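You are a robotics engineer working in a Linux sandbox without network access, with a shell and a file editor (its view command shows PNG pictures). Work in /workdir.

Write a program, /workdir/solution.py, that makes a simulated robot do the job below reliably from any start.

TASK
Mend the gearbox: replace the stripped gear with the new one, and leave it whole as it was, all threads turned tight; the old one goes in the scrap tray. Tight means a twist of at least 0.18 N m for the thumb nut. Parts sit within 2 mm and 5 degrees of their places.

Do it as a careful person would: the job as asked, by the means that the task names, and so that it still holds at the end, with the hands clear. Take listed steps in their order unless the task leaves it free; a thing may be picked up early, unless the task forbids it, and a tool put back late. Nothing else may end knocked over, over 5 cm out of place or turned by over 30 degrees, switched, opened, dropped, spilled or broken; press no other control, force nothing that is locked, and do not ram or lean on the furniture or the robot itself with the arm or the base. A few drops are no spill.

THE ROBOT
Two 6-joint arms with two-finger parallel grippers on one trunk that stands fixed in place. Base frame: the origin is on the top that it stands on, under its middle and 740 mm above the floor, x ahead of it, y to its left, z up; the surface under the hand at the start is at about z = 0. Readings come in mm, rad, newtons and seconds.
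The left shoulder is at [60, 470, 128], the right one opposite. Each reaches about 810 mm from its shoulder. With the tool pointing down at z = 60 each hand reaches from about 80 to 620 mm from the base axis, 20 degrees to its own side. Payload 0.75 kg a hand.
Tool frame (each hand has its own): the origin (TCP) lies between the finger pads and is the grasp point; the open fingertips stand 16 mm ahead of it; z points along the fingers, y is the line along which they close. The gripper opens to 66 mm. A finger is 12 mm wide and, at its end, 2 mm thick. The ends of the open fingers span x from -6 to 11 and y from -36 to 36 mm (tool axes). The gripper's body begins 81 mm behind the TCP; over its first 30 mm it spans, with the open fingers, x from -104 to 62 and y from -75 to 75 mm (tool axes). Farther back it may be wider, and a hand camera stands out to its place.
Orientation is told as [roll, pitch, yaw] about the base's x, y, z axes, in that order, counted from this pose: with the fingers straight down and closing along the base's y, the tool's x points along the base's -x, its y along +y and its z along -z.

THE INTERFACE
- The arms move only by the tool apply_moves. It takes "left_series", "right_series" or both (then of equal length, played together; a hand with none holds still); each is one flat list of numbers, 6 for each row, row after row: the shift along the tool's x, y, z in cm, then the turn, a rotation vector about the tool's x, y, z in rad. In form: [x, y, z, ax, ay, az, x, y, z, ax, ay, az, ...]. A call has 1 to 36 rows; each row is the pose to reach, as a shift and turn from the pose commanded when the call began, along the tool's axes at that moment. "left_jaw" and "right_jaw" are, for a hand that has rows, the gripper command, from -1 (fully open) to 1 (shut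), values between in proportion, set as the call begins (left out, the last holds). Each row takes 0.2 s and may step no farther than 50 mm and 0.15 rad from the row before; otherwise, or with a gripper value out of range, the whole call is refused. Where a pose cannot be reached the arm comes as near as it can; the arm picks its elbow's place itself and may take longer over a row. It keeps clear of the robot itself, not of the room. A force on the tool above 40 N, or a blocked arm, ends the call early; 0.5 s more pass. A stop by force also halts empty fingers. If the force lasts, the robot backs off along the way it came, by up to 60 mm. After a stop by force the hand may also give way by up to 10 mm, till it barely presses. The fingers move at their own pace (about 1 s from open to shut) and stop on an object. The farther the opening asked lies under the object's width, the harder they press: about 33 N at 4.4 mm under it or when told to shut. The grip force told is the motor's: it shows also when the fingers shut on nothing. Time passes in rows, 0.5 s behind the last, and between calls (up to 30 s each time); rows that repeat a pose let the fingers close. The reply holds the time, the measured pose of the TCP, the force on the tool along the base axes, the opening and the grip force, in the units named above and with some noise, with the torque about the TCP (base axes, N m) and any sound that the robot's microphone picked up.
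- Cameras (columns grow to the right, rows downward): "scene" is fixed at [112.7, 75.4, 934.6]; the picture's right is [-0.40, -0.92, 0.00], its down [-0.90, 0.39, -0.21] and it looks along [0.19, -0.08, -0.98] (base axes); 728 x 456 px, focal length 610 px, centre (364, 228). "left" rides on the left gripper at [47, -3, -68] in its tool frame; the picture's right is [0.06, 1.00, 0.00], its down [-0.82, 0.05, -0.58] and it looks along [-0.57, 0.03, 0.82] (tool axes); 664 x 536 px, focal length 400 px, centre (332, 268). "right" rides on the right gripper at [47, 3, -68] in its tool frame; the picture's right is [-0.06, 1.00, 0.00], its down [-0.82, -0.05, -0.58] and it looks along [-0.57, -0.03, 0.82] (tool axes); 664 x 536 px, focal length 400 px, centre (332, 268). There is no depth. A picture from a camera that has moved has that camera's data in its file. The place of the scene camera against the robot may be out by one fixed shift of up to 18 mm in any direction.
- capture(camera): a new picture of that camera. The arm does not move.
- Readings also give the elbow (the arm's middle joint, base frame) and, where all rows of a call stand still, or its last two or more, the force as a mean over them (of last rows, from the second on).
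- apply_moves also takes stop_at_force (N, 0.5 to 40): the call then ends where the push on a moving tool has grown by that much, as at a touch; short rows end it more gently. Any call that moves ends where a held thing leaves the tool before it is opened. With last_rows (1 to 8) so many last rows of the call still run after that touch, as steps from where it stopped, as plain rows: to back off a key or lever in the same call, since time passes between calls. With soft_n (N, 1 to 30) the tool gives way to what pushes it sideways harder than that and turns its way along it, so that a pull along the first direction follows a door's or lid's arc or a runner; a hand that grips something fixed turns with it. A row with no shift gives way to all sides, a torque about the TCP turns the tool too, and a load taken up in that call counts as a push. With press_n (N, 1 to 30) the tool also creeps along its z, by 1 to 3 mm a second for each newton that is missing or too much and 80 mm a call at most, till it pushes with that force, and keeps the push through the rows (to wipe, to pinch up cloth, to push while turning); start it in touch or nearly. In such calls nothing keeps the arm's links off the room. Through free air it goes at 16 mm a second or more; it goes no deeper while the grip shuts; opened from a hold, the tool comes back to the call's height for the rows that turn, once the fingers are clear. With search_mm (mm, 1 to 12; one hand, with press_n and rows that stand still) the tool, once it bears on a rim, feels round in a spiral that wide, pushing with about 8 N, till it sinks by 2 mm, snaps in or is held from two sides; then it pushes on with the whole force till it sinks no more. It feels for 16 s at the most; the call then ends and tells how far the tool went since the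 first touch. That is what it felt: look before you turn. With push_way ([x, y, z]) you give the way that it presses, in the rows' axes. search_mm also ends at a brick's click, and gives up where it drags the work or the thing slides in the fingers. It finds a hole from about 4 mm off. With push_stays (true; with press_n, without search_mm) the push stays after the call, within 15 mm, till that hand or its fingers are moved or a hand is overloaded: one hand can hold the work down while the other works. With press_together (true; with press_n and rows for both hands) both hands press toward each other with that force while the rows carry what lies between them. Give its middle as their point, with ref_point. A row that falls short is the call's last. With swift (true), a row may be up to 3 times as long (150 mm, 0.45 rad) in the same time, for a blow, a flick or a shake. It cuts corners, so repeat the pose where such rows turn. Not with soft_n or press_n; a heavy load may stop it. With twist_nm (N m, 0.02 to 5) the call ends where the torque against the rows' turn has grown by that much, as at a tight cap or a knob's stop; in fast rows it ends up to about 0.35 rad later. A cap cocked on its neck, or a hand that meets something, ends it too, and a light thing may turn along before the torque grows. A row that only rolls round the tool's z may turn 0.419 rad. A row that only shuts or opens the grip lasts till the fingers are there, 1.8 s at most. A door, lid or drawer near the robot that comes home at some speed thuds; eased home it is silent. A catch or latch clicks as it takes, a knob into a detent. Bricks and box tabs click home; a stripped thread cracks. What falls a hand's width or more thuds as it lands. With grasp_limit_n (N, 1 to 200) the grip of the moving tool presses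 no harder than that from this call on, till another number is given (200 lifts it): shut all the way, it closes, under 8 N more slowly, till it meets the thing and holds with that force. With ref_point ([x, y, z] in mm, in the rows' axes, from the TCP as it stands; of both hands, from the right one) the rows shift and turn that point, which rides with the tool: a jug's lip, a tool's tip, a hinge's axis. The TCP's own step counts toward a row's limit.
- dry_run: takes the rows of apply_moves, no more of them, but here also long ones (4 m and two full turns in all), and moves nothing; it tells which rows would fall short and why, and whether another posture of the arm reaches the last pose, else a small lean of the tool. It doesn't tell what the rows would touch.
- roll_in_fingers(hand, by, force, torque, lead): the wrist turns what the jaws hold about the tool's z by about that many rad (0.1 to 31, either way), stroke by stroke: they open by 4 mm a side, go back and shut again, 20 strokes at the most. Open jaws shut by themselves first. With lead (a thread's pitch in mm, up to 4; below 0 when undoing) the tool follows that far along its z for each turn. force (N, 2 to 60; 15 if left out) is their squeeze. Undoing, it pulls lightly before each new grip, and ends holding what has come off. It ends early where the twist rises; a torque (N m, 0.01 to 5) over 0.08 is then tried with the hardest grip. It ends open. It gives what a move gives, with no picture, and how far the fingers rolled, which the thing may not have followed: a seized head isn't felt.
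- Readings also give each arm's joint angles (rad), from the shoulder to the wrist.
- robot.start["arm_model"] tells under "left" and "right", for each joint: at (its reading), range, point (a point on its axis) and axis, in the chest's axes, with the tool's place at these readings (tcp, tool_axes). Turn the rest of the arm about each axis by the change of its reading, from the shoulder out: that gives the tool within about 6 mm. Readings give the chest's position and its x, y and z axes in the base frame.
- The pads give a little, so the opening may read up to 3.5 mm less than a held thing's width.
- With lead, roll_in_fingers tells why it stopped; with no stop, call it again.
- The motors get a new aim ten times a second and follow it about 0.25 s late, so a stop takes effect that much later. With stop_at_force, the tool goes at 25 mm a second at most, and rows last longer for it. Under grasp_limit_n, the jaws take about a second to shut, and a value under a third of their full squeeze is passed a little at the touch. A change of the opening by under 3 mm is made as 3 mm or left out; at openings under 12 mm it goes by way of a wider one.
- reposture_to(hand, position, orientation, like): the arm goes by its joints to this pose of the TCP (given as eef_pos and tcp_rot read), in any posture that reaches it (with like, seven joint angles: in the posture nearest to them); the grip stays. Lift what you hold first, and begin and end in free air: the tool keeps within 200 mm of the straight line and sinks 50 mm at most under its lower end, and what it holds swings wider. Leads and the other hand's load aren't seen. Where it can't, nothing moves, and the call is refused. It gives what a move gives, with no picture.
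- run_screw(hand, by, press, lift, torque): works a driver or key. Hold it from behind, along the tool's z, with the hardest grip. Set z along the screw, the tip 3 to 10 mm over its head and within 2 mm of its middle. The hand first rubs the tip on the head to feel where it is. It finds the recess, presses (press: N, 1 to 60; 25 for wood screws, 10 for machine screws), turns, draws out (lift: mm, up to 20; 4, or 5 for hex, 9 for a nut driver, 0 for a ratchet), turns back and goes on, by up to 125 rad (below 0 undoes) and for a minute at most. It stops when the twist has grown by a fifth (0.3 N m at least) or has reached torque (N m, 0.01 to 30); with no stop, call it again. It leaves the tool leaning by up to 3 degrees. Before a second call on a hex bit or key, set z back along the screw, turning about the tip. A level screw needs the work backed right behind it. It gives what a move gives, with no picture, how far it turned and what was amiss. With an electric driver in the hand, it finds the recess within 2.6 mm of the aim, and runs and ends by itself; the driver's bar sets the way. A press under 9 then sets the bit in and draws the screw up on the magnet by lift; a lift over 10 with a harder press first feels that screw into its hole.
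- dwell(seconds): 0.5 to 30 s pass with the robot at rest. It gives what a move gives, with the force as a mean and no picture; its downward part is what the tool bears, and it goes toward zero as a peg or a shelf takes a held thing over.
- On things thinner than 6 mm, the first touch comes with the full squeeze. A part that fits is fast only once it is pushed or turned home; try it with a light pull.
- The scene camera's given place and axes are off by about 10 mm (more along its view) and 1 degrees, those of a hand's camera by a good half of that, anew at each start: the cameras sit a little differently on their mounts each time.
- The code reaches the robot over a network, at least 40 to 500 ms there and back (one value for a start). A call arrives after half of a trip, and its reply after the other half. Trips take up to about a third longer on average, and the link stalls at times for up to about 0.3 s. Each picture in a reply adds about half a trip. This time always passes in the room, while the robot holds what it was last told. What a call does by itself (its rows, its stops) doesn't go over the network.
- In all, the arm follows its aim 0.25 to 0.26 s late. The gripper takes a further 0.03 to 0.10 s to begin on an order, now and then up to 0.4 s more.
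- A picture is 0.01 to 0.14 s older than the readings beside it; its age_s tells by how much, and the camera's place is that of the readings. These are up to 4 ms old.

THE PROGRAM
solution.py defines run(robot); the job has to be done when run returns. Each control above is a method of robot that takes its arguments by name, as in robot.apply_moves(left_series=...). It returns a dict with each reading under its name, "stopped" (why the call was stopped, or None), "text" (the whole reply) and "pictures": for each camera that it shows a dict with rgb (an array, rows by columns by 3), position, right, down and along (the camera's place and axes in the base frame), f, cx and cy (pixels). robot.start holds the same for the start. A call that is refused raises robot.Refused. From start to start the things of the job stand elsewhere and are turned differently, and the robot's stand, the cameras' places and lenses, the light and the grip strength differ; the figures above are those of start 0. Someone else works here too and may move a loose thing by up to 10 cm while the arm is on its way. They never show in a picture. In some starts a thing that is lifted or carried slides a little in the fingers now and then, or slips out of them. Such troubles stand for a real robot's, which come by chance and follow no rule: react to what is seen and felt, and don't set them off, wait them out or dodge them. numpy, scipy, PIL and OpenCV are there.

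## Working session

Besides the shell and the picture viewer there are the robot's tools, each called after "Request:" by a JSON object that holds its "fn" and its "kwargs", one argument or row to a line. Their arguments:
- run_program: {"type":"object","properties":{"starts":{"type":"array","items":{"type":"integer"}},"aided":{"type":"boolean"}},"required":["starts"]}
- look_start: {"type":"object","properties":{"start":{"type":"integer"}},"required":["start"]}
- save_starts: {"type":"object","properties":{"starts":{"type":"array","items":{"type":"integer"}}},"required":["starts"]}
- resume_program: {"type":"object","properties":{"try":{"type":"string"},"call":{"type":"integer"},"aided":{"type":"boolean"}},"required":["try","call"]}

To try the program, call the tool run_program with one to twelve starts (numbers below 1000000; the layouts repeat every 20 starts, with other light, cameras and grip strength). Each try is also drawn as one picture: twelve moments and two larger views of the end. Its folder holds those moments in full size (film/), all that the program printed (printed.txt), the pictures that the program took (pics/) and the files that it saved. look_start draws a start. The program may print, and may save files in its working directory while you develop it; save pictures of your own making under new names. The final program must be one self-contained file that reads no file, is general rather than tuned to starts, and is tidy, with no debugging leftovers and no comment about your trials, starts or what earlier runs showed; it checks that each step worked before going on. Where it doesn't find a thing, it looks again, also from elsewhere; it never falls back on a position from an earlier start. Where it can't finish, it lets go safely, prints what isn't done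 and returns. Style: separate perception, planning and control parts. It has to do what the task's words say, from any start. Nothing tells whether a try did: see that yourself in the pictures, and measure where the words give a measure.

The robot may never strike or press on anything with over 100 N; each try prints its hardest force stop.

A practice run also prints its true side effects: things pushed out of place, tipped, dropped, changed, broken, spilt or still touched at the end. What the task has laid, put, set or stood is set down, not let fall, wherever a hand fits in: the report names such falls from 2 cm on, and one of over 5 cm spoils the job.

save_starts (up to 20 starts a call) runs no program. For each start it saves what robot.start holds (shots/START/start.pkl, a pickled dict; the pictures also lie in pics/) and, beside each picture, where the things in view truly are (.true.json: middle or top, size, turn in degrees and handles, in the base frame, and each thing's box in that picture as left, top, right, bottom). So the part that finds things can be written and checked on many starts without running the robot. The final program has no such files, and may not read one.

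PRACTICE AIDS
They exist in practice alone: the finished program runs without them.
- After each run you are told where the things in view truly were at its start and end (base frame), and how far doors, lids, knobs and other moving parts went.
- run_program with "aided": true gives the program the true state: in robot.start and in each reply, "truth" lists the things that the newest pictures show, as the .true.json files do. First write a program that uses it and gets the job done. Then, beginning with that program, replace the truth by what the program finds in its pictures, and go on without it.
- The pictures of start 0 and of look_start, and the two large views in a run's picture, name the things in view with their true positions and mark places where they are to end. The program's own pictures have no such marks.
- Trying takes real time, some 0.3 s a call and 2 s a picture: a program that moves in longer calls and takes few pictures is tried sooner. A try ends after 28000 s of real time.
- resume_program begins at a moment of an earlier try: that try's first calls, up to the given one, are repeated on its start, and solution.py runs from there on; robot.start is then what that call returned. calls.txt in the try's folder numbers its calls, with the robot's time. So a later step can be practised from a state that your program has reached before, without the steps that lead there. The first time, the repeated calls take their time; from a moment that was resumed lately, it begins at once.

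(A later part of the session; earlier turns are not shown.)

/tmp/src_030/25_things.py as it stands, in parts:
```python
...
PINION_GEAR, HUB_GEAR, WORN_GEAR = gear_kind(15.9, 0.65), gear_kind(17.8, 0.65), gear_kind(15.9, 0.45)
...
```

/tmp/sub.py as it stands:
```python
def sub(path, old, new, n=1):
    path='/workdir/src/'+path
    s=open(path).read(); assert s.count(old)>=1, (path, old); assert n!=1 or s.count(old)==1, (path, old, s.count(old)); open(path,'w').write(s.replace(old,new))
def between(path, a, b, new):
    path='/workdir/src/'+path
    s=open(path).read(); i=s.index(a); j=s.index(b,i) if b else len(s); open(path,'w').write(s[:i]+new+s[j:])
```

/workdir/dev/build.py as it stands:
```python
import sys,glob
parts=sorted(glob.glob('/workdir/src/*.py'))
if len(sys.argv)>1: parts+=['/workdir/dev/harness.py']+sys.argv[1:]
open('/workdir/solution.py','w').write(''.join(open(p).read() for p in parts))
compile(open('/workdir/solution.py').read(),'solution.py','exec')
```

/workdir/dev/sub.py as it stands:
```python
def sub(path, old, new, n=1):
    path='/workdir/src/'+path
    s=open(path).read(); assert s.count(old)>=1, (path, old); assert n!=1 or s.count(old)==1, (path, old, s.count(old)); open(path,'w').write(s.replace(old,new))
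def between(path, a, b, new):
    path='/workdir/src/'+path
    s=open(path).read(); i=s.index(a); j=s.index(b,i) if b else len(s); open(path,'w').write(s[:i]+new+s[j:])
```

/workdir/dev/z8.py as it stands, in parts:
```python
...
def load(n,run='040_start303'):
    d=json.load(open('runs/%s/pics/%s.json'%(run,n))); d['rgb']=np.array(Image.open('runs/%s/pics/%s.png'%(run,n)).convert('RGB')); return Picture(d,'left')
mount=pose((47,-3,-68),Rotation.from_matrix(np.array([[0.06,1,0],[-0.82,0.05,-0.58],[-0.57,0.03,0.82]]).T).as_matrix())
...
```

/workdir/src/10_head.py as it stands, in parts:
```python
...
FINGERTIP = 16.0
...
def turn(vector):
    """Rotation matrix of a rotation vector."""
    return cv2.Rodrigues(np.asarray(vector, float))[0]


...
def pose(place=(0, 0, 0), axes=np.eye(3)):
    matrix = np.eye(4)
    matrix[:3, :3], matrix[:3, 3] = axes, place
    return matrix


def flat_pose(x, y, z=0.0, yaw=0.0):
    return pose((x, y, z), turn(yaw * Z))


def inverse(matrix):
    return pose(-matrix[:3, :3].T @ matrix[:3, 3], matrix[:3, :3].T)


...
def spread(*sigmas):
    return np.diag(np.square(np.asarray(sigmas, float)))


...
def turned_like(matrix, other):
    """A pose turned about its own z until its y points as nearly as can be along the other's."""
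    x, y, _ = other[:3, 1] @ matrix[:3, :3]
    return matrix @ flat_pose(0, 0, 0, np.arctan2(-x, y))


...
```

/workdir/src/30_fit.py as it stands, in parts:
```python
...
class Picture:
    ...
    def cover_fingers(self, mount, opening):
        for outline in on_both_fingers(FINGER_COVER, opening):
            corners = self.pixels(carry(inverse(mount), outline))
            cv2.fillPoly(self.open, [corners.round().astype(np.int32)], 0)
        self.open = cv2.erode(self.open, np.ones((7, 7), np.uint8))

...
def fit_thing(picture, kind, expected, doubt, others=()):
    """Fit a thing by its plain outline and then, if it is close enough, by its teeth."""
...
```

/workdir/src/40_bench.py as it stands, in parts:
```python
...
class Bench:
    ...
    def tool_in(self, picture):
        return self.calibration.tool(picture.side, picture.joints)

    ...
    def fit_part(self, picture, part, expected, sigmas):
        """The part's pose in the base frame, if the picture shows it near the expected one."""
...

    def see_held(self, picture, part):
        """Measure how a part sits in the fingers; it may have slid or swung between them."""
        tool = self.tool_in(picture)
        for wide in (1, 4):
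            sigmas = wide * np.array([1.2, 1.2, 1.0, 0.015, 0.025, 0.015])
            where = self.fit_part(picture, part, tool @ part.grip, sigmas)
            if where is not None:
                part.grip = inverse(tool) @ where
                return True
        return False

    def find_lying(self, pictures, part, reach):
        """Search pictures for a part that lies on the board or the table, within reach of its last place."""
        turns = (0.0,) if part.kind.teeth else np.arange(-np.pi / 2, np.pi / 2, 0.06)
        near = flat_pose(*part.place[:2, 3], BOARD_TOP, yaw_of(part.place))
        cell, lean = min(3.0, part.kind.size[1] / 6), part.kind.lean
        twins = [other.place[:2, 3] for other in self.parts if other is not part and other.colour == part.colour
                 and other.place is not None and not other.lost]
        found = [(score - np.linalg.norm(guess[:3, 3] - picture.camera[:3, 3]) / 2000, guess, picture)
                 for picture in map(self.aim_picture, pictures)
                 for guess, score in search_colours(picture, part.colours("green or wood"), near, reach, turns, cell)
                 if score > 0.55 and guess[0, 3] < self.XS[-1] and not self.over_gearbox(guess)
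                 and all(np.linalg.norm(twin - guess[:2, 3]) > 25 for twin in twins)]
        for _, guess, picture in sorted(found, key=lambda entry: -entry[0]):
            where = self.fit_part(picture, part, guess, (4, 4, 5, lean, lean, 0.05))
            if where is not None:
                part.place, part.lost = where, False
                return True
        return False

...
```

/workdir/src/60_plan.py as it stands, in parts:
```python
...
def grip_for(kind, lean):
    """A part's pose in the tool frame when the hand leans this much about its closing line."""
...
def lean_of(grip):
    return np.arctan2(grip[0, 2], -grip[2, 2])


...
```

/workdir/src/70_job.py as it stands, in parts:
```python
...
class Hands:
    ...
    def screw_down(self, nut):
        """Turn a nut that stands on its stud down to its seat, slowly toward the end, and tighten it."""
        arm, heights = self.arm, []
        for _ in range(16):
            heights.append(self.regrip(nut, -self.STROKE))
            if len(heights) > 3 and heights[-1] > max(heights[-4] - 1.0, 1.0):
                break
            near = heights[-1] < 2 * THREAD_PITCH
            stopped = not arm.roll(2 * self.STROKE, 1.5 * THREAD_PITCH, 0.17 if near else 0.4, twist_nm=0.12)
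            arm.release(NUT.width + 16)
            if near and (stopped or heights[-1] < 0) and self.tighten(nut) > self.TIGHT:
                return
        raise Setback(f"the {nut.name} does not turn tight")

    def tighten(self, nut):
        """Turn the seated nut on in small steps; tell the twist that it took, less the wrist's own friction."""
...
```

```bash
cd /workdir; python3 - <<'E'
exec(open('/workdir/dev/sub.py').read())
between('40_bench.py','    def see_held(self','    def find_lying','''    def see_held(self, picture, part):
        """Measure how a part sits in the fingers; it may have slid or swung between them."""
        tool, pinch = self.tool_in(picture), pose((FINGERTIP - 4) * Z)
        for wide, slid, swung in ((1, 0, 0), (4, 0, 0), (3, 5, 0), (3, 3, 0.2), (3, 3, -0.2)):
            expected = tool @ pinch @ pose(slid * Z, turn(swung * Y)) @ inverse(pinch) @ part.grip
            where = self.fit_part(picture, part, expected, wide * np.array([1.2, 1.2, 1.0, 0.015, 0.025, 0.015]))
            if where is not None:
                part.grip = inverse(tool) @ where
                return True
        return False

''')
sub('70_job.py','''            if near and (stopped or heights[-1] < 0) and self.tighten(nut) > self.TIGHT:
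                return
''','''            twist = self.tighten(nut) if near and (stopped or heights[-1] < 0) else 0.0
            if twist > self.TIGHT:
                print(f"The {nut.name} is tight: it took {twist:.2f} N m.")
                return
''')
E
cat >> dev/z8.py <<'E'
print()
pinch=pose(12*Z)
for n in ('402_left','406_left'):
  p=load(n); p.cover_fingers(mount,15.9)
  for lean in (-0.3,-0.15,0,0.15,0.3):
    o=[]
    for yaw in (0,0.5,1.1,1.6,2.3):
      g=grip_for(PINION_GEAR,lean)@flat_pose(0,0,0,yaw)
      for k,(wide,slid,swung) in enumerate(((1, 0, 0), (4, 0, 0), (3, 5, 0), (3, 3, 0.2), (3, 3, -0.2))):
        e=pinch@pose(slid*Z,turn(swung*Y))@inverse(pinch)@g
        fit=fit_thing(p,PINION_GEAR,inverse(mount)@e,spread(*wide*np.array([1.2,1.2,1,.015,.025,.015])))
        if fit.share>.65 and fit.cost<30: o.append('%d:%.2f/%.2f'%(k,fit.share,lean_of(turned_like(mount@fit.seen,pose())))); break
      else: o.append('-')
    print(n,lean,*o)
E
python3 dev/z8.py | tail -10
```

```text
402_left -0.3 4:0.93/0.17 4:0.93/0.17 - - -
402_left -0.15 4:0.93/0.18 4:0.93/0.18 4:0.93/0.17 4:0.93/0.17 -
402_left 0 1:0.93/0.18 2:0.93/0.17 2:0.93/0.17 2:0.92/0.17 4:0.93/0.18
402_left 0.15 1:0.93/0.18 0:0.92/0.18 0:0.93/0.18 0:0.93/0.17 1:0.93/0.18
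402_left 0.3 1:0.93/0.18 1:0.94/0.18 1:0.93/0.18 0:0.67/0.29 0:0.70/0.27
406_left -0.3 4:0.96/0.17 4:0.96/0.17 - - -
406_left -0.15 4:0.96/0.17 4:0.96/0.17 4:0.97/0.17 4:0.96/0.17 4:0.96/0.17
406_left 0 1:0.96/0.17 1:0.96/0.17 1:0.97/0.17 1:0.96/0.17 4:0.96/0.18
406_left 0.15 0:0.95/0.18 0:0.95/0.18 0:0.96/0.17 0:0.96/0.17 0:0.95/0.17
406_left 0.3 0:0.67/0.30 0:0.69/0.31 0:0.70/0.31 0:0.71/0.30 0:0.73/0.28
```

```bash
cd /workdir && python3 dev/build.py && python3 -m pyflakes solution.py; wc -l solution.py; diff dev/old/solution_040.py solution.py
```

```text
2170 solution.py
1003,1006c1003,1006
<         tool = self.tool_in(picture)
<         for wide in (1, 4):
<             sigmas = wide * np.array([1.2, 1.2, 1.0, 0.015, 0.025, 0.015])
<             where = self.fit_part(picture, part, tool @ part.grip, sigmas)
---
>         tool, pinch = self.tool_in(picture), pose((FINGERTIP - 4) * Z)
>         for wide, slid, swung in ((1, 0, 0), (4, 0, 0), (3, 5, 0), (3, 3, 0.2), (3, 3, -0.2)):
>             expected = tool @ pinch @ pose(slid * Z, turn(swung * Y)) @ inverse(pinch) @ part.grip
>             where = self.fit_part(picture, part, expected, wide * np.array([1.2, 1.2, 1.0, 0.015, 0.025, 0.015]))
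2015c2015,2017
<             if near and (stopped or heights[-1] < 0) and self.tighten(nut) > self.TIGHT:
---
>             twist = self.tighten(nut) if near and (stopped or heights[-1] < 0) else 0.0
>             if twist > self.TIGHT:
>                 print(f"The {nut.name} is tight: it took {twist:.2f} N m.")
python3.13: No module named pyflakes
```

Request:
{"fn": "run_program", "kwargs": {
  "starts": [312,313,314,315,316,317,318,319,320,321,322,323]
}}

```text
start 312: the program ran to its end; ended at 1556 s after 802 calls; force stops 0; side effects: none; picture: runs/041_start312/film.png
truly, at the start (base frame, mm): gearbox housing middle [324.0, 47.0, 58.0], turned -84.0 degrees; new gear middle [313.0, 368.0, 20.0], turned -75.0 degrees; blue gear middle [307.0, 55.0, 65.0], turned -84.0 degrees; red gear middle [311.0, 16.0, 73.0], turned -84.0 degrees; bridge bar middle [307.0, 55.0, 89.0], turned -84.0 degrees; thumb nut middle [297.0, 149.0, 100.0], turned -84.0 degrees; thumb nut middle [317.0, -38.0, 100.0], turned -84.0 degrees; stripped gear middle [303.0, 94.0, 57.0], turned -84.0 degrees; scrap top [384.0, -170.0, 14.0], turned -87.0 degrees; scrap tray middle [384.0, -170.0, 23.0], turned -87.0 degrees; repair board middle [372.0, 97.0, 9.0], turned -87.0 degrees; gearbox leaflet middle [639.0, 118.0, 133.0], turned -90.0 degrees; duster middle [424.0, -421.0, 16.0], its own corners [[346.0, -471.0, 1.0], [319.0, -395.0, 10.0], [513.0, -411.0, 1.0], [427.0, -510.0, 4.0]], 30% lying open; orange club t-shirt middle [400.0, 613.0, 39.0], its own corners (two of the hem, then the upper outer ends) [[405.0, 694.0, 6.0], [423.0, 618.0, 5.0], [302.0, 597.0, 5.0], [473.0, 674.0, 7.0]], the middle of its top edge [348.0, 521.0, 6.0], 17%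 lying open
truly, at the end (base frame, mm): gearbox housing middle [325.0, 47.0, 58.0], turned -84.0 degrees; new gear middle [303.0, 94.0, 57.0], turned -137.0 degrees; blue gear middle [307.0, 55.0, 65.0], turned -93.0 degrees; red gear middle [311.0, 16.0, 73.0], turned -87.0 degrees; bridge bar middle [308.0, 55.0, 89.0], turned -84.0 degrees; thumb nut middle [298.0, 149.0, 100.0], turned -168.0 degrees; thumb nut middle [317.0, -38.0, 100.0], turned -134.0 degrees; stripped gear middle [383.0, -169.0, 24.0], turned -106.0 degrees; scrap top [384.0, -170.0, 14.0], turned -87.0 degrees; duster middle [424.0, -421.0, 16.0], its own corners [[346.0, -471.0, 1.0], [319.0, -395.0, 10.0], [513.0, -411.0, 1.0], [427.0, -510.0, 4.0]], 30% lying open; scrap tray middle [384.0, -170.0, 23.0], turned -87.0 degrees; orange club t-shirt middle [400.0, 613.0, 39.0], its own corners (two of the hem, then the upper outer ends) [[405.0, 694.0, 6.0], [423.0, 618.0, 5.0], [302.0, 597.0, 5.0], [473.0, 674.0, 7.0]], the middle of its top edge [348.0, 521.0, 6.0], 17% lying open; laundry tub middle [390.0, 622.0, 45.0], turned 180.0 degrees; repair board middle [372.0, 97.0, 9.0], turned -87.0 degrees
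Setback: the part slipped out of the fingers.
Setback: the part slipped out of the fingers.
Setback: the part slipped out of the fingers.
The left nut is tight: it took 0.27 N m.
The right nut is tight: it took 0.27 N m.

start 313: the program ran to its end; ended at 1323 s after 737 calls; force stops 0; side effects: none; picture: runs/041_start313/film.png
truly, at the start (base frame, mm): gearbox housing middle [303.0, 25.0, 58.0], turned -91.0 degrees; new gear middle [284.0, 361.0, 20.0], turned 14.0 degrees; blue gear middle [286.0, 35.0, 65.0], turned -91.0 degrees; red gear middle [286.0, -4.0, 73.0], turned -91.0 degrees; bridge bar middle [286.0, 35.0, 89.0], turned -91.0 degrees; thumb nut middle [287.0, 129.0, 100.0], turned -91.0 degrees; thumb nut middle [285.0, -59.0, 100.0], turned -91.0 degrees; stripped gear middle [287.0, 74.0, 57.0], turned -91.0 degrees; scrap top [331.0, -174.0, 14.0], turned -87.0 degrees; scrap tray middle [331.0, -174.0, 23.0], turned -87.0 degrees; repair board middle [316.0, 94.0, 9.0], turned -87.0 degrees; gearbox leaflet middle [606.0, 87.0, 133.0], turned -93.0 degrees; duster middle [374.0, -421.0, 16.0], its own corners [[296.0, -471.0, 1.0], [269.0, -395.0, 10.0], [463.0, -411.0, 1.0], [377.0, -510.0, 4.0]], 30% lying open
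truly, at the end (base frame, mm): gearbox housing middle [303.0, 25.0, 58.0], turned -91.0 degrees; new gear middle [284.0, 361.0, 20.0], turned 14.0 degrees; blue gear middle [134.0, 75.0, 10.0], turned -88.0 degrees; red gear middle [143.0, -83.0, 10.0], turned -110.0 degrees; bridge bar middle [288.0, 250.0, 14.0], turned -146.0 degrees; thumb nut middle [339.0, 216.0, 17.0], turned -110.0 degrees; thumb nut middle [246.0, -164.0, 17.0], turned -152.0 degrees; stripped gear middle [128.0, 150.0, 10.0], turned -103.0 degrees; scrap top [331.0, -174.0, 14.0], turned -87.0 degrees; duster middle [374.0, -421.0, 16.0], its own corners [[296.0, -471.0, 1.0], [269.0, -395.0, 10.0], [463.0, -411.0, 1.0], [377.0, -510.0, 4.0]], 30% lying open; scrap tray middle [331.0, -174.0, 23.0], turned -87.0 degrees; laundry tub middle [340.0, 622.0, 45.0], turned 180.0 degrees; repair board middle [316.0, 94.0, 9.0], turned -87.0 degrees
Setback: the stripped gear cannot be passed on.
Setback: the stripped gear cannot be passed on.
Setback: the stripped gear cannot be passed on.
Setback: the stripped gear cannot be passed on.
Setback: the stripped gear cannot be passed on.
Setback: the stripped gear cannot be passed on.
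Setback: the stripped gear cannot be passed on.
Not done: put the stripped gear in the scrap tray; fit the new gear; fit the blue gear; fit the red gear; fit the bar; fit the left nut; fit the right nut; check the work.

start 314: the program ran to its end; ended at 1311 s after 765 calls; force stops 0; side effects: none; picture: runs/041_start314/film.png
truly, at the start (base frame, mm): gearbox housing middle [334.0, 0.0, 58.0], turned -77.0 degrees; new gear middle [348.0, 266.0, 20.0], turned 136.0 degrees; blue gear middle [316.0, 6.0, 65.0], turned -77.0 degrees; red gear middle [325.0, -32.0, 73.0], turned -77.0 degrees; bridge bar middle [316.0, 6.0, 89.0], turned -77.0 degrees; thumb nut middle [295.0, 98.0, 100.0], turned -77.0 degrees; thumb nut middle [337.0, -86.0, 100.0], turned -77.0 degrees; stripped gear middle [307.0, 44.0, 57.0], turned -77.0 degrees; scrap top [373.0, -234.0, 14.0], turned -89.0 degrees; scrap tray middle [373.0, -234.0, 23.0], turned -89.0 degrees; repair board middle [368.0, 34.0, 9.0], turned -89.0 degrees; gearbox leaflet middle [643.0, 41.0, 133.0], turned -85.0 degrees; duster middle [424.0, -521.0, 16.0], its own corners [[346.0, -571.0, 1.0], [319.0, -495.0, 10.0], [513.0, -511.0, 1.0], [427.0, -610.0, 4.0]], 30% lying open; orange club t-shirt middle [400.0, 513.0, 39.0], its own corners (two of the hem, then the upper outer ends) [[405.0, 594.0, 6.0], [423.0, 518.0, 5.0], [302.0, 497.0, 5.0], [473.0, 574.0, 7.0]], the middle of its top edge [348.0, 421.0, 6.0], 17% lying open
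truly, at the end (base frame, mm): gearbox housing middle [334.0, -1.0, 58.0], turned -78.0 degrees; new gear middle [307.0, 44.0, 57.0], turned 104.0 degrees; blue gear middle [315.0, 6.0, 65.0], turned -81.0 degrees; red gear middle [324.0, -32.0, 73.0], turned -59.0 degrees; bridge bar middle [316.0, 6.0, 89.0], turned -78.0 degrees; thumb nut middle [296.0, 98.0, 100.0], turned -146.0 degrees; thumb nut middle [335.0, -86.0, 100.0], turned -129.0 degrees; stripped gear middle [374.0, -234.0, 24.0], turned -116.0 degrees; scrap top [373.0, -234.0, 14.0], turned -89.0 degrees; orange club t-shirt middle [400.0, 513.0, 39.0], its own corners (two of the hem, then the upper outer ends) [[405.0, 594.0, 6.0], [423.0, 518.0, 5.0], [302.0, 497.0, 5.0], [473.0, 574.0, 7.0]], the middle of its top edge [348.0, 421.0, 6.0], 17% lying open; scrap tray middle [373.0, -234.0, 23.0], turned -89.0 degrees; laundry tub middle [390.0, 522.0, 45.0], turned 180.0 degrees; duster middle [424.0, -521.0, 16.0], its own corners [[346.0, -571.0, 1.0], [319.0, -495.0, 10.0], [513.0, -511.0, 1.0], [427.0, -610.0, 4.0]], 30% lying open; repair board middle [368.0, 34.0, 9.0], turned -89.0 degrees
Setback: the fingers closed to 0.0 mm, not to 23.7 mm.
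Setback: the left nut has been moved.
The left nut is tight: it took 0.30 N m.
The right nut is tight: it took 0.29 N m.

start 315: the program ran to its end; ended at 1310 s after 789 calls; force stops 0; side effects: none; picture: runs/041_start315/film.png
truly, at the start (base frame, mm): gearbox housing middle [395.0, -9.0, 58.0], turned -117.0 degrees; new gear middle [336.0, 261.0, 20.0], turned 65.0 degrees; blue gear middle [385.0, 8.0, 65.0], turned -117.0 degrees; red gear middle [367.0, -27.0, 73.0], turned -117.0 degrees; bridge bar middle [385.0, 8.0, 89.0], turned -117.0 degrees; thumb nut middle [427.0, 92.0, 100.0], turned -117.0 degrees; thumb nut middle [342.0, -76.0, 100.0], turned -117.0 degrees; stripped gear middle [402.0, 43.0, 57.0], turned -117.0 degrees; scrap top [369.0, -223.0, 14.0], turned -89.0 degrees; repair board middle [365.0, 45.0, 9.0], turned -89.0 degrees; scrap tray middle [369.0, -223.0, 23.0], turned -89.0 degrees; gearbox leaflet middle [655.0, 61.0, 133.0], turned -87.0 degrees; duster middle [425.0, -471.0, 16.0], its own corners [[347.0, -521.0, 1.0], [319.0, -444.0, 10.0], [513.0, -461.0, 1.0], [427.0, -560.0, 4.0]], 30% lying open
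truly, at the end (base frame, mm): gearbox housing middle [395.0, -8.0, 58.0], turned -117.0 degrees; new gear middle [402.0, 43.0, 57.0], turned -28.0 degrees; blue gear middle [384.0, 8.0, 65.0], turned -120.0 degrees; red gear middle [367.0, -27.0, 73.0], turned -119.0 degrees; bridge bar middle [384.0, 8.0, 89.0], turned -117.0 degrees; thumb nut middle [426.0, 92.0, 100.0], turned 126.0 degrees; thumb nut middle [342.0, -76.0, 100.0], turned -170.0 degrees; stripped gear middle [371.0, -223.0, 24.0], turned -93.0 degrees; scrap top [369.0, -222.0, 14.0], turned -89.0 degrees; scrap tray middle [369.0, -222.0, 23.0], turned -89.0 degrees; duster middle [425.0, -471.0, 16.0], its own corners [[347.0, -521.0, 1.0], [319.0, -444.0, 10.0], [513.0, -461.0, 1.0], [427.0, -560.0, 4.0]], 30% lying open; orange club t-shirt middle [400.0, 563.0, 39.0], its own corners (two of the hem, then the upper outer ends) [[404.0, 644.0, 6.0], [423.0, 568.0, 5.0], [301.0, 547.0, 5.0], [473.0, 624.0, 7.0]], the middle of its top edge [347.0, 471.0, 6.0], 17% lying open; laundry tub middle [390.0, 572.0, 45.0], turned -180.0 degrees; repair board middle [365.0, 45.0, 9.0], turned -89.0 degrees
The left nut is tight: it took 0.28 N m.
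The right nut is tight: it took 0.31 N m.

start 316: the program ran to its end; ended at 1487 s after 779 calls; force stops 0; side effects: none; picture: runs/041_start316/film.png
truly, at the start (base frame, mm): gearbox housing middle [380.0, 24.0, 58.0], turned -80.0 degrees; new gear middle [339.0, 280.0, 20.0], turned 79.0 degrees; blue gear middle [362.0, 31.0, 65.0], turned -80.0 degrees; red gear middle [369.0, -7.0, 73.0], turned -80.0 degrees; bridge bar middle [362.0, 31.0, 89.0], turned -80.0 degrees; thumb nut middle [346.0, 124.0, 100.0], turned -80.0 degrees; thumb nut middle [379.0, -61.0, 100.0], turned -80.0 degrees; stripped gear middle [356.0, 70.0, 57.0], turned -80.0 degrees; scrap top [384.0, -208.0, 14.0], turned -88.0 degrees; scrap tray middle [384.0, -208.0, 23.0], turned -88.0 degrees; repair board middle [375.0, 59.0, 9.0], turned -88.0 degrees; gearbox leaflet middle [643.0, 36.0, 133.0], turned -91.0 degrees; duster middle [424.0, -471.0, 16.0], its own corners [[346.0, -521.0, 1.0], [319.0, -445.0, 10.0], [513.0, -461.0, 1.0], [427.0, -560.0, 4.0]], 30% lying open
truly, at the end (base frame, mm): gearbox housing middle [380.0, 24.0, 58.0], turned -80.0 degrees; new gear middle [356.0, 69.0, 57.0], turned 44.0 degrees; blue gear middle [362.0, 31.0, 65.0], turned -86.0 degrees; red gear middle [369.0, -8.0, 73.0], turned -83.0 degrees; bridge bar middle [363.0, 31.0, 89.0], turned -80.0 degrees; thumb nut middle [346.0, 123.0, 100.0], turned -179.0 degrees; thumb nut middle [378.0, -62.0, 100.0], turned -144.0 degrees; stripped gear middle [383.0, -208.0, 24.0], turned -116.0 degrees; scrap top [385.0, -208.0, 14.0], turned -88.0 degrees; duster middle [424.0, -471.0, 16.0], its own corners [[346.0, -521.0, 1.0], [319.0, -445.0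, 10.0], [513.0, -461.0, 1.0], [427.0, -560.0, 4.0]], 30% lying open; scrap tray middle [385.0, -208.0, 23.0], turned -88.0 degrees; orange club t-shirt middle [400.0, 563.0, 39.0], its own corners (two of the hem, then the upper outer ends) [[405.0, 644.0, 6.0], [423.0, 568.0, 5.0], [302.0, 547.0, 5.0], [473.0, 624.0, 7.0]], the middle of its top edge [348.0, 471.0, 6.0], 17% lying open; laundry tub middle [390.0, 572.0, 45.0], turned 180.0 degrees; repair board middle [375.0, 59.0, 9.0], turned -88.0 degrees
The left nut is tight: it took 0.29 N m.
The right nut is tight: it took 0.28 N m.

start 317: the program ran to its end; ended at 509 s after 279 calls; force stops 0; side effects: none; picture: runs/041_start317/film.png
truly, at the start (base frame, mm): gearbox housing middle [351.0, 30.0, 58.0], turned -108.0 degrees; new gear middle [225.0, 221.0, 20.0], turned 151.0 degrees; blue gear middle [338.0, 45.0, 65.0], turned -108.0 degrees; red gear middle [326.0, 8.0, 73.0], turned -108.0 degrees; bridge bar middle [338.0, 45.0, 89.0], turned -108.0 degrees; thumb nut middle [367.0, 134.0, 100.0], turned -108.0 degrees; thumb nut middle [309.0, -44.0, 100.0], turned -108.0 degrees; stripped gear middle [350.0, 82.0, 57.0], turned -108.0 degrees; scrap top [377.0, -195.0, 14.0], turned -87.0 degrees; repair board middle [361.0, 73.0, 9.0], turned -87.0 degrees; scrap tray middle [377.0, -195.0, 23.0], turned -87.0 degrees; gearbox leaflet middle [651.0, 5.0, 133.0], turned -85.0 degrees; duster middle [424.0, -471.0, 16.0], its own corners [[346.0, -521.0, 1.0], [319.0, -445.0, 10.0], [513.0, -461.0, 1.0], [427.0, -560.0, 4.0]], 30% lying open
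truly, at the end (base frame, mm): gearbox housing middle [351.0, 30.0, 58.0], turned -108.0 degrees; new gear middle [225.0, 221.0, 20.0], turned 151.0 degrees; blue gear middle [338.0, 45.0, 65.0], turned -108.0 degrees; red gear middle [326.0, 8.0, 73.0], turned -108.0 degrees; bridge bar middle [343.0, 140.0, 67.0], turned -87.0 degrees; thumb nut middle [259.0, 153.0, 17.0], turned -167.0 degrees; thumb nut middle [271.0, -148.0, 17.0], turned 175.0 degrees; stripped gear middle [350.0, 82.0, 57.0], turned -108.0 degrees; scrap top [377.0, -195.0, 14.0], turned -87.0 degrees; duster middle [424.0, -471.0, 16.0], its own corners [[346.0, -521.0, 1.0], [319.0, -445.0, 10.0], [513.0, -461.0, 1.0], [427.0, -560.0, 4.0]], 30% lying open; orange club t-shirt middle [400.0, 563.0, 39.0], its own corners (two of the hem, then the upper outer ends) [[405.0, 644.0, 6.0], [423.0, 568.0, 5.0], [302.0, 547.0, 5.0], [473.0, 624.0, 7.0]], the middle of its top edge [348.0, 471.0, 6.0], 17% lying open; scrap tray middle [377.0, -195.0, 23.0], turned -87.0 degrees; laundry tub middle [390.0, 572.0, 45.0], turned 180.0 degrees; repair board middle [361.0, 73.0, 9.0], turned -87.0 degrees
Setback: the part slipped out of the fingers.
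Setback: the bar lies where no hand gets at it.
Setback: the bar lies where no hand gets at it.
Setback: the bar lies where no hand gets at it.
Setback: the bar lies where no hand gets at it.
Setback: the bar lies where no hand gets at it.
Setback: the bar lies where no hand gets at it.
Not done: take the bar off; take the red gear off; take the blue gear off; put the stripped gear in the scrap tray; fit the new gear; fit the blue gear; fit the red gear; fit the bar; fit the left nut; fit the right nut; check the work.

start 318: the program ran to its end; ended at 1133 s after 697 calls; force stops 0; side effects: none; picture: runs/041_start318/film.png
truly, at the start (base frame, mm): gearbox housing middle [320.0, -91.0, 58.0], turned -99.0 degrees; new gear middle [255.0, 206.0, 23.0], turned -28.0 degrees; blue gear middle [305.0, -78.0, 65.0], turned -99.0 degrees; red gear middle [299.0, -117.0, 73.0], turned -99.0 degrees; bridge bar middle [305.0, -78.0, 89.0], turned -99.0 degrees; thumb nut middle [320.0, 15.0, 100.0], turned -99.0 degrees; thumb nut middle [291.0, -171.0, 100.0], turned -99.0 degrees; stripped gear middle [312.0, -40.0, 57.0], turned -99.0 degrees; scrap top [332.0, -291.0, 14.0], turned -89.0 degrees; orange club t-shirt middle [350.0, 463.0, 39.0], its own corners (two of the hem, then the upper outer ends) [[354.0, 544.0, 6.0], [373.0, 468.0, 5.0], [251.0, 447.0, 5.0], [423.0, 524.0, 7.0]], the middle of its top edge [297.0, 371.0, 6.0], 17% lying open; laundry tub middle [340.0, 472.0, 45.0], turned -180.0 degrees; scrap tray middle [332.0, -291.0, 23.0], turned -89.0 degrees; duster middle [375.0, -571.0, 16.0], its own corners [[297.0, -621.0, 1.0], [269.0, -544.0, 10.0], [463.0, -561.0, 1.0], [377.0, -660.0, 4.0]], 30% lying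 open; gearbox leaflet middle [602.0, -86.0, 133.0], turned -92.0 degrees
truly, at the end (base frame, mm): gearbox housing middle [320.0, -90.0, 58.0], turned -99.0 degrees; new gear middle [312.0, -40.0, 57.0], turned -59.0 degrees; blue gear middle [305.0, -78.0, 65.0], turned -147.0 degrees; red gear middle [300.0, -116.0, 73.0], turned -102.0 degrees; bridge bar middle [305.0, -78.0, 89.0], turned -99.0 degrees; thumb nut middle [320.0, 15.0, 100.0], turned 168.0 degrees; thumb nut middle [291.0, -171.0, 100.0], turned -128.0 degrees; stripped gear middle [337.0, -290.0, 24.0], turned -157.0 degrees; scrap top [333.0, -291.0, 14.0], turned -89.0 degrees; orange club t-shirt middle [350.0, 463.0, 39.0], its own corners (two of the hem, then the upper outer ends) [[354.0, 544.0, 6.0], [373.0, 468.0, 5.0], [251.0, 447.0, 5.0], [423.0, 524.0, 7.0]], the middle of its top edge [297.0, 371.0, 6.0], 17% lying open; laundry tub middle [340.0, 472.0, 45.0], turned -180.0 degrees; scrap tray middle [333.0, -291.0, 23.0], turned -89.0 degrees; duster middle [375.0, -571.0, 16.0], its own corners [[297.0, -621.0, 1.0], [269.0, -544.0, 10.0], [463.0, -561.0, 1.0], [377.0, -660.0, 4.0]], 30% lying open
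The left nut is tight: it took 0.28 N m.
The right nut is tight: it took 0.28 N m.

start 319: the program ran to its end; ended at 1348 s after 782 calls; force stops 0; side effects: none; picture: runs/041_start319/film.png
truly, at the start (base frame, mm): gearbox housing middle [379.0, 74.0, 58.0], turned -91.0 degrees; new gear middle [304.0, 260.0, 27.0], turned -88.0 degrees; blue gear middle [363.0, 85.0, 65.0], turned -91.0 degrees; red gear middle [362.0, 46.0, 73.0], turned -91.0 degrees; bridge bar middle [363.0, 85.0, 89.0], turned -91.0 degrees; thumb nut middle [366.0, 179.0, 100.0], turned -91.0 degrees; thumb nut middle [361.0, -9.0, 100.0], turned -91.0 degrees; stripped gear middle [364.0, 124.0, 57.0], turned -91.0 degrees; scrap top [381.0, -196.0, 14.0], turned -88.0 degrees; scrap tray middle [381.0, -196.0, 23.0], turned -88.0 degrees; repair board middle [371.0, 72.0, 9.0], turned -88.0 degrees; gearbox leaflet middle [646.0, 91.0, 133.0], turned -89.0 degrees; duster middle [425.0, -421.0, 16.0], its own corners [[347.0, -471.0, 1.0], [319.0, -394.0, 10.0], [513.0, -411.0, 1.0], [427.0, -510.0, 4.0]], 30% lying open; orange club t-shirt middle [400.0, 613.0, 39.0], its own corners (two of the hem, then the upper outer ends) [[404.0, 694.0, 6.0], [423.0, 618.0, 5.0], [301.0, 597.0, 5.0], [473.0, 674.0, 7.0]], the middle of its top edge [347.0, 521.0, 6.0], 17% lying open; laundry tub middle [390.0, 622.0, 45.0], turned -180.0 degrees
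truly, at the end (base frame, mm): gearbox housing middle [380.0, 74.0, 58.0], turned -91.0 degrees; new gear middle [364.0, 123.0, 57.0], turned -179.0 degrees; blue gear middle [363.0, 84.0, 65.0], turned -72.0 degrees; red gear middle [362.0, 45.0, 73.0], turned -95.0 degrees; bridge bar middle [363.0, 84.0, 89.0], turned -92.0 degrees; thumb nut middle [366.0, 178.0, 100.0], turned -159.0 degrees; thumb nut middle [361.0, -10.0, 100.0], turned 90.0 degrees; stripped gear middle [381.0, -196.0, 24.0], turned -106.0 degrees; scrap top [381.0, -196.0, 14.0], turned -88.0 degrees; duster middle [425.0, -421.0, 16.0], its own corners [[347.0, -471.0, 1.0], [319.0, -394.0, 10.0], [513.0, -411.0, 1.0], [427.0, -510.0, 4.0]], 30% lying open; scrap tray middle [381.0, -196.0, 23.0], turned -88.0 degrees; laundry tub middle [390.0, 622.0, 45.0], turned -180.0 degrees; repair board middle [371.0, 72.0, 9.0], turned -88.0 degrees
Setback: the right nut cannot be made out on its stud.
Setback: the blue gear has been moved.
The left nut is tight: it took 0.31 N m.
The right nut is tight: it took 0.29 N m.

start 320: the program ran to its end; ended at 1206 s after 716 calls; force stops 0; side effects: none; picture: runs/041_start320/film.png
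truly, at the start (base frame, mm): gearbox housing middle [326.0, 35.0, 58.0], turned -100.0 degrees; new gear middle [167.0, 261.0, 16.0], turned -119.0 degrees; blue gear middle [312.0, 48.0, 65.0], turned -100.0 degrees; red gear middle [305.0, 10.0, 73.0], turned -100.0 degrees; bridge bar middle [312.0, 48.0, 89.0], turned -100.0 degrees; thumb nut middle [328.0, 141.0, 100.0], turned -100.0 degrees; thumb nut middle [296.0, -45.0, 100.0], turned -100.0 degrees; stripped gear middle [318.0, 87.0, 57.0], turned -100.0 degrees; scrap top [324.0, -167.0, 14.0], turned -90.0 degrees; scrap tray middle [324.0, -167.0, 23.0], turned -90.0 degrees; repair board middle [325.0, 101.0, 9.0], turned -90.0 degrees; gearbox leaflet middle [581.0, 71.0, 133.0], turned -89.0 degrees; duster middle [375.0, -421.0, 16.0], its own corners [[297.0, -471.0, 1.0], [269.0, -394.0, 10.0], [463.0, -411.0, 1.0], [377.0, -510.0, 4.0]], 30% lying open
truly, at the end (base frame, mm): gearbox housing middle [327.0, 35.0, 58.0], turned -100.0 degrees; new gear middle [319.0, 86.0, 57.0], turned -129.0 degrees; blue gear middle [312.0, 48.0, 65.0], turned -80.0 degrees; red gear middle [306.0, 9.0, 73.0], turned -89.0 degrees; bridge bar middle [312.0, 48.0, 89.0], turned -100.0 degrees; thumb nut middle [328.0, 141.0, 100.0], turned 161.0 degrees; thumb nut middle [296.0, -45.0, 100.0], turned -128.0 degrees; stripped gear middle [325.0, -166.0, 24.0], turned -120.0 degrees; scrap top [324.0, -167.0, 14.0], turned -90.0 degrees; duster middle [375.0, -421.0, 16.0], its own corners [[297.0, -471.0, 1.0], [269.0, -394.0, 10.0], [463.0, -411.0, 1.0], [377.0, -510.0, 4.0]], 30% lying open; scrap tray middle [324.0, -167.0, 23.0], turned -90.0 degrees; laundry tub middle [340.0, 622.0, 45.0],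 turned -180.0 degrees; repair board middle [325.0, 101.0, 9.0], turned -90.0 degrees
The left nut is tight: it took 0.27 N m.
The right nut is tight: it took 0.31 N m.

start 321: the program ran to its end; ended at 1329 s after 756 calls; force stops 0; side effects: none; picture: runs/041_start321/film.png
truly, at the start (base frame, mm): gearbox housing middle [319.0, 55.0, 58.0], turned -81.0 degrees; new gear middle [339.0, 263.0, 20.0], turned -61.0 degrees; blue gear middle [301.0, 63.0, 65.0], turned -81.0 degrees; red gear middle [307.0, 24.0, 73.0], turned -81.0 degrees; bridge bar middle [301.0, 63.0, 89.0], turned -81.0 degrees; thumb nut middle [285.0, 155.0, 100.0], turned -81.0 degrees; thumb nut middle [316.0, -30.0, 100.0], turned -81.0 degrees; stripped gear middle [294.0, 101.0, 57.0], turned -81.0 degrees; scrap top [368.0, -200.0, 14.0], turned -88.0 degrees; scrap tray middle [368.0, -200.0, 23.0], turned -88.0 degrees; repair board middle [360.0, 68.0, 9.0], turned -88.0 degrees; gearbox leaflet middle [647.0, 22.0, 133.0], turned -83.0 degrees; duster middle [425.0, -471.0, 16.0], its own corners [[347.0, -521.0, 1.0], [319.0, -444.0, 10.0], [513.0, -461.0, 1.0], [427.0, -560.0, 4.0]], 30% lying open
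truly, at the end (base frame, mm): gearbox housing middle [319.0, 56.0, 58.0], turned -81.0 degrees; new gear middle [294.0, 101.0, 57.0], turned -97.0 degrees; blue gear middle [300.0, 63.0, 65.0], turned -83.0 degrees; red gear middle [307.0, 24.0, 73.0], turned -83.0 degrees; bridge bar middle [301.0, 63.0, 89.0], turned -81.0 degrees; thumb nut middle [285.0, 156.0, 100.0], turned -177.0 degrees; thumb nut middle [316.0, -30.0, 100.0], turned -107.0 degrees; stripped gear middle [370.0, -200.0, 24.0], turned -115.0 degrees; scrap top [368.0, -200.0, 14.0], turned -88.0 degrees; duster middle [425.0, -471.0, 16.0], its own corners [[347.0, -521.0, 1.0], [319.0, -444.0, 10.0], [513.0, -461.0, 1.0], [427.0, -560.0, 4.0]], 30% lying open; scrap tray middle [368.0, -200.0, 23.0], turned -88.0 degrees; orange club t-shirt middle [400.0, 563.0, 39.0], its own corners (two of the hem, then the upper outer ends) [[404.0, 644.0, 6.0], [423.0, 568.0, 5.0], [301.0, 547.0, 5.0], [473.0, 624.0, 7.0]], the middle of its top edge [347.0, 471.0, 6.0], 17% lying open; laundry tub middle [390.0, 572.0, 45.0], turned -180.0 degrees; repair board middle [360.0, 68.0, 9.0], turned -88.0 degrees
The left nut is tight: it took 0.29 N m.
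The right nut is tight: it took 0.27 N m.

start 322: the program ran to its end; ended at 1410 s after 851 calls; force stops 0; side effects: none; picture: runs/041_start322/film.png
truly, at the start (base frame, mm): gearbox housing middle [324.0, 82.0, 58.0], turned -96.0 degrees; new gear middle [309.0, 336.0, 20.0], turned 76.0 degrees; blue gear middle [309.0, 94.0, 65.0], turned -96.0 degrees; red gear middle [305.0, 55.0, 73.0], turned -96.0 degrees; bridge bar middle [309.0, 94.0, 89.0], turned -96.0 degrees; thumb nut middle [319.0, 187.0, 100.0], turned -96.0 degrees; thumb nut middle [299.0, 0.0, 100.0], turned -96.0 degrees; stripped gear middle [313.0, 132.0, 57.0], turned -96.0 degrees; scrap top [325.0, -168.0, 14.0], turned -90.0 degrees; scrap tray middle [325.0, -168.0, 23.0], turned -90.0 degrees; repair board middle [325.0, 100.0, 9.0], turned -90.0 degrees; gearbox leaflet middle [590.0, 150.0, 133.0], turned -89.0 degrees; duster middle [374.0, -421.0, 16.0], its own corners [[296.0, -471.0, 1.0], [269.0, -395.0, 10.0], [463.0, -411.0, 1.0], [377.0, -510.0, 4.0]], 30% lying open
truly, at the end (base frame, mm): gearbox housing middle [324.0, 82.0, 58.0], turned -96.0 degrees; new gear middle [313.0, 132.0, 57.0], turned 2.0 degrees; blue gear middle [309.0, 94.0, 65.0], turned -118.0 degrees; red gear middle [305.0, 54.0, 73.0], turned -77.0 degrees; bridge bar middle [309.0, 94.0, 89.0], turned -96.0 degrees; thumb nut middle [319.0, 187.0, 100.0], turned 161.0 degrees; thumb nut middle [299.0, 0.0, 100.0], turned 114.0 degrees; stripped gear middle [324.0, -168.0, 24.0], turned -115.0 degrees; scrap top [325.0, -168.0, 14.0], turned -90.0 degrees; duster middle [374.0, -421.0, 16.0], its own corners [[296.0, -471.0, 1.0], [269.0, -395.0,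 10.0], [463.0, -411.0, 1.0], [377.0, -510.0, 4.0]], 30% lying open; scrap tray middle [325.0, -168.0, 23.0], turned -90.0 degrees; orange club t-shirt middle [350.0, 613.0, 39.0], its own corners (two of the hem, then the upper outer ends) [[355.0, 694.0, 6.0], [373.0, 618.0, 5.0], [252.0, 597.0, 5.0], [423.0, 674.0, 7.0]], the middle of its top edge [298.0, 521.0, 6.0], 17% lying open; laundry tub middle [340.0, 622.0, 45.0], turned 180.0 degrees; repair board middle [325.0, 100.0, 9.0], turned -90.0 degrees; gearbox leaflet middle [590.0, 150.0, 133.0], turned -89.0 degrees
Setback: the part slipped out of the fingers.
The left nut is tight: it took 0.27 N m.
The right nut is tight: it took 0.28 N m.

start 323: the program ran to its end; ended at 549 s after 328 calls; force stops 0; side effects: none; picture: runs/041_start323/film.png
truly, at the start (base frame, mm): gearbox housing middle [342.0, 50.0, 58.0], turned -95.0 degrees; new gear middle [215.0, 221.0, 16.0], turned 95.0 degrees; blue gear middle [326.0, 61.0, 65.0], turned -95.0 degrees; red gear middle [323.0, 22.0, 73.0], turned -95.0 degrees; bridge bar middle [326.0, 61.0, 89.0], turned -95.0 degrees; thumb nut middle [334.0, 155.0, 100.0], turned -95.0 degrees; thumb nut middle [319.0, -33.0, 100.0], turned -95.0 degrees; stripped gear middle [329.0, 100.0, 57.0], turned -95.0 degrees; scrap top [375.0, -218.0, 14.0], turned -90.0 degrees; repair board middle [375.0, 50.0, 9.0], turned -90.0 degrees; scrap tray middle [375.0, -218.0, 23.0], turned -90.0 degrees; gearbox leaflet middle [658.0, 15.0, 133.0], turned -87.0 degrees; duster middle [425.0, -471.0, 16.0], its own corners [[347.0, -521.0, 1.0], [319.0, -444.0, 10.0], [513.0, -461.0, 1.0], [427.0, -560.0, 4.0]], 30% lying open
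truly, at the end (base frame, mm): gearbox housing middle [342.0, 50.0, 58.0], turned -95.0 degrees; new gear middle [214.0, 221.0, 16.0], turned 95.0 degrees; blue gear middle [326.0, 61.0, 65.0], turned -95.0 degrees; red gear middle [323.0, 22.0, 73.0], turned -95.0 degrees; bridge bar middle [159.0, 149.0, 4.0], turned -72.0 degrees; thumb nut middle [345.0, 346.0, 17.0], turned -93.0 degrees; thumb nut middle [300.0, -143.0, 17.0], turned -173.0 degrees; stripped gear middle [330.0, 100.0, 57.0], turned -95.0 degrees; scrap top [375.0, -218.0, 14.0], turned -90.0 degrees; duster middle [425.0, -471.0, 16.0], its own corners [[347.0, -521.0, 1.0], [319.0, -444.0, 10.0], [513.0, -461.0, 1.0], [427.0, -560.0, 4.0]], 30% lying open; scrap tray middle [375.0, -218.0, 23.0], turned -90.0 degrees; orange club t-shirt middle [400.0, 563.0, 39.0], its own corners (two of the hem, then the upper outer ends) [[404.0, 644.0, 6.0], [423.0, 568.0, 5.0], [301.0, 547.0, 5.0], [473.0, 624.0, 7.0]], the middle of its top edge [347.0, 471.0, 6.0], 17% lying open; laundry tub middle [390.0, 572.0, 45.0], turned -180.0 degrees; repair board middle [375.0, 50.0, 9.0], turned -90.0 degrees
Setback: the fingers closed to 5.5 mm, not to 17.8 mm.
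Setback: the fingers closed to 5.5 mm, not to 17.8 mm.
Setback: the fingers closed to 5.5 mm, not to 17.8 mm.
Setback: the fingers closed to 5.5 mm, not to 17.8 mm.
Setback: the fingers closed to 5.5 mm, not to 17.8 mm.
Setback: the fingers closed to 5.5 mm, not to 17.8 mm.
Setback: the fingers closed to 5.5 mm, not to 17.8 mm.
Not done: take the red gear off; take the blue gear off; put the stripped gear in the scrap tray; fit the new gear; fit the blue gear; fit the red gear; fit the bar; fit the left nut; fit the right nut; check the work.
```

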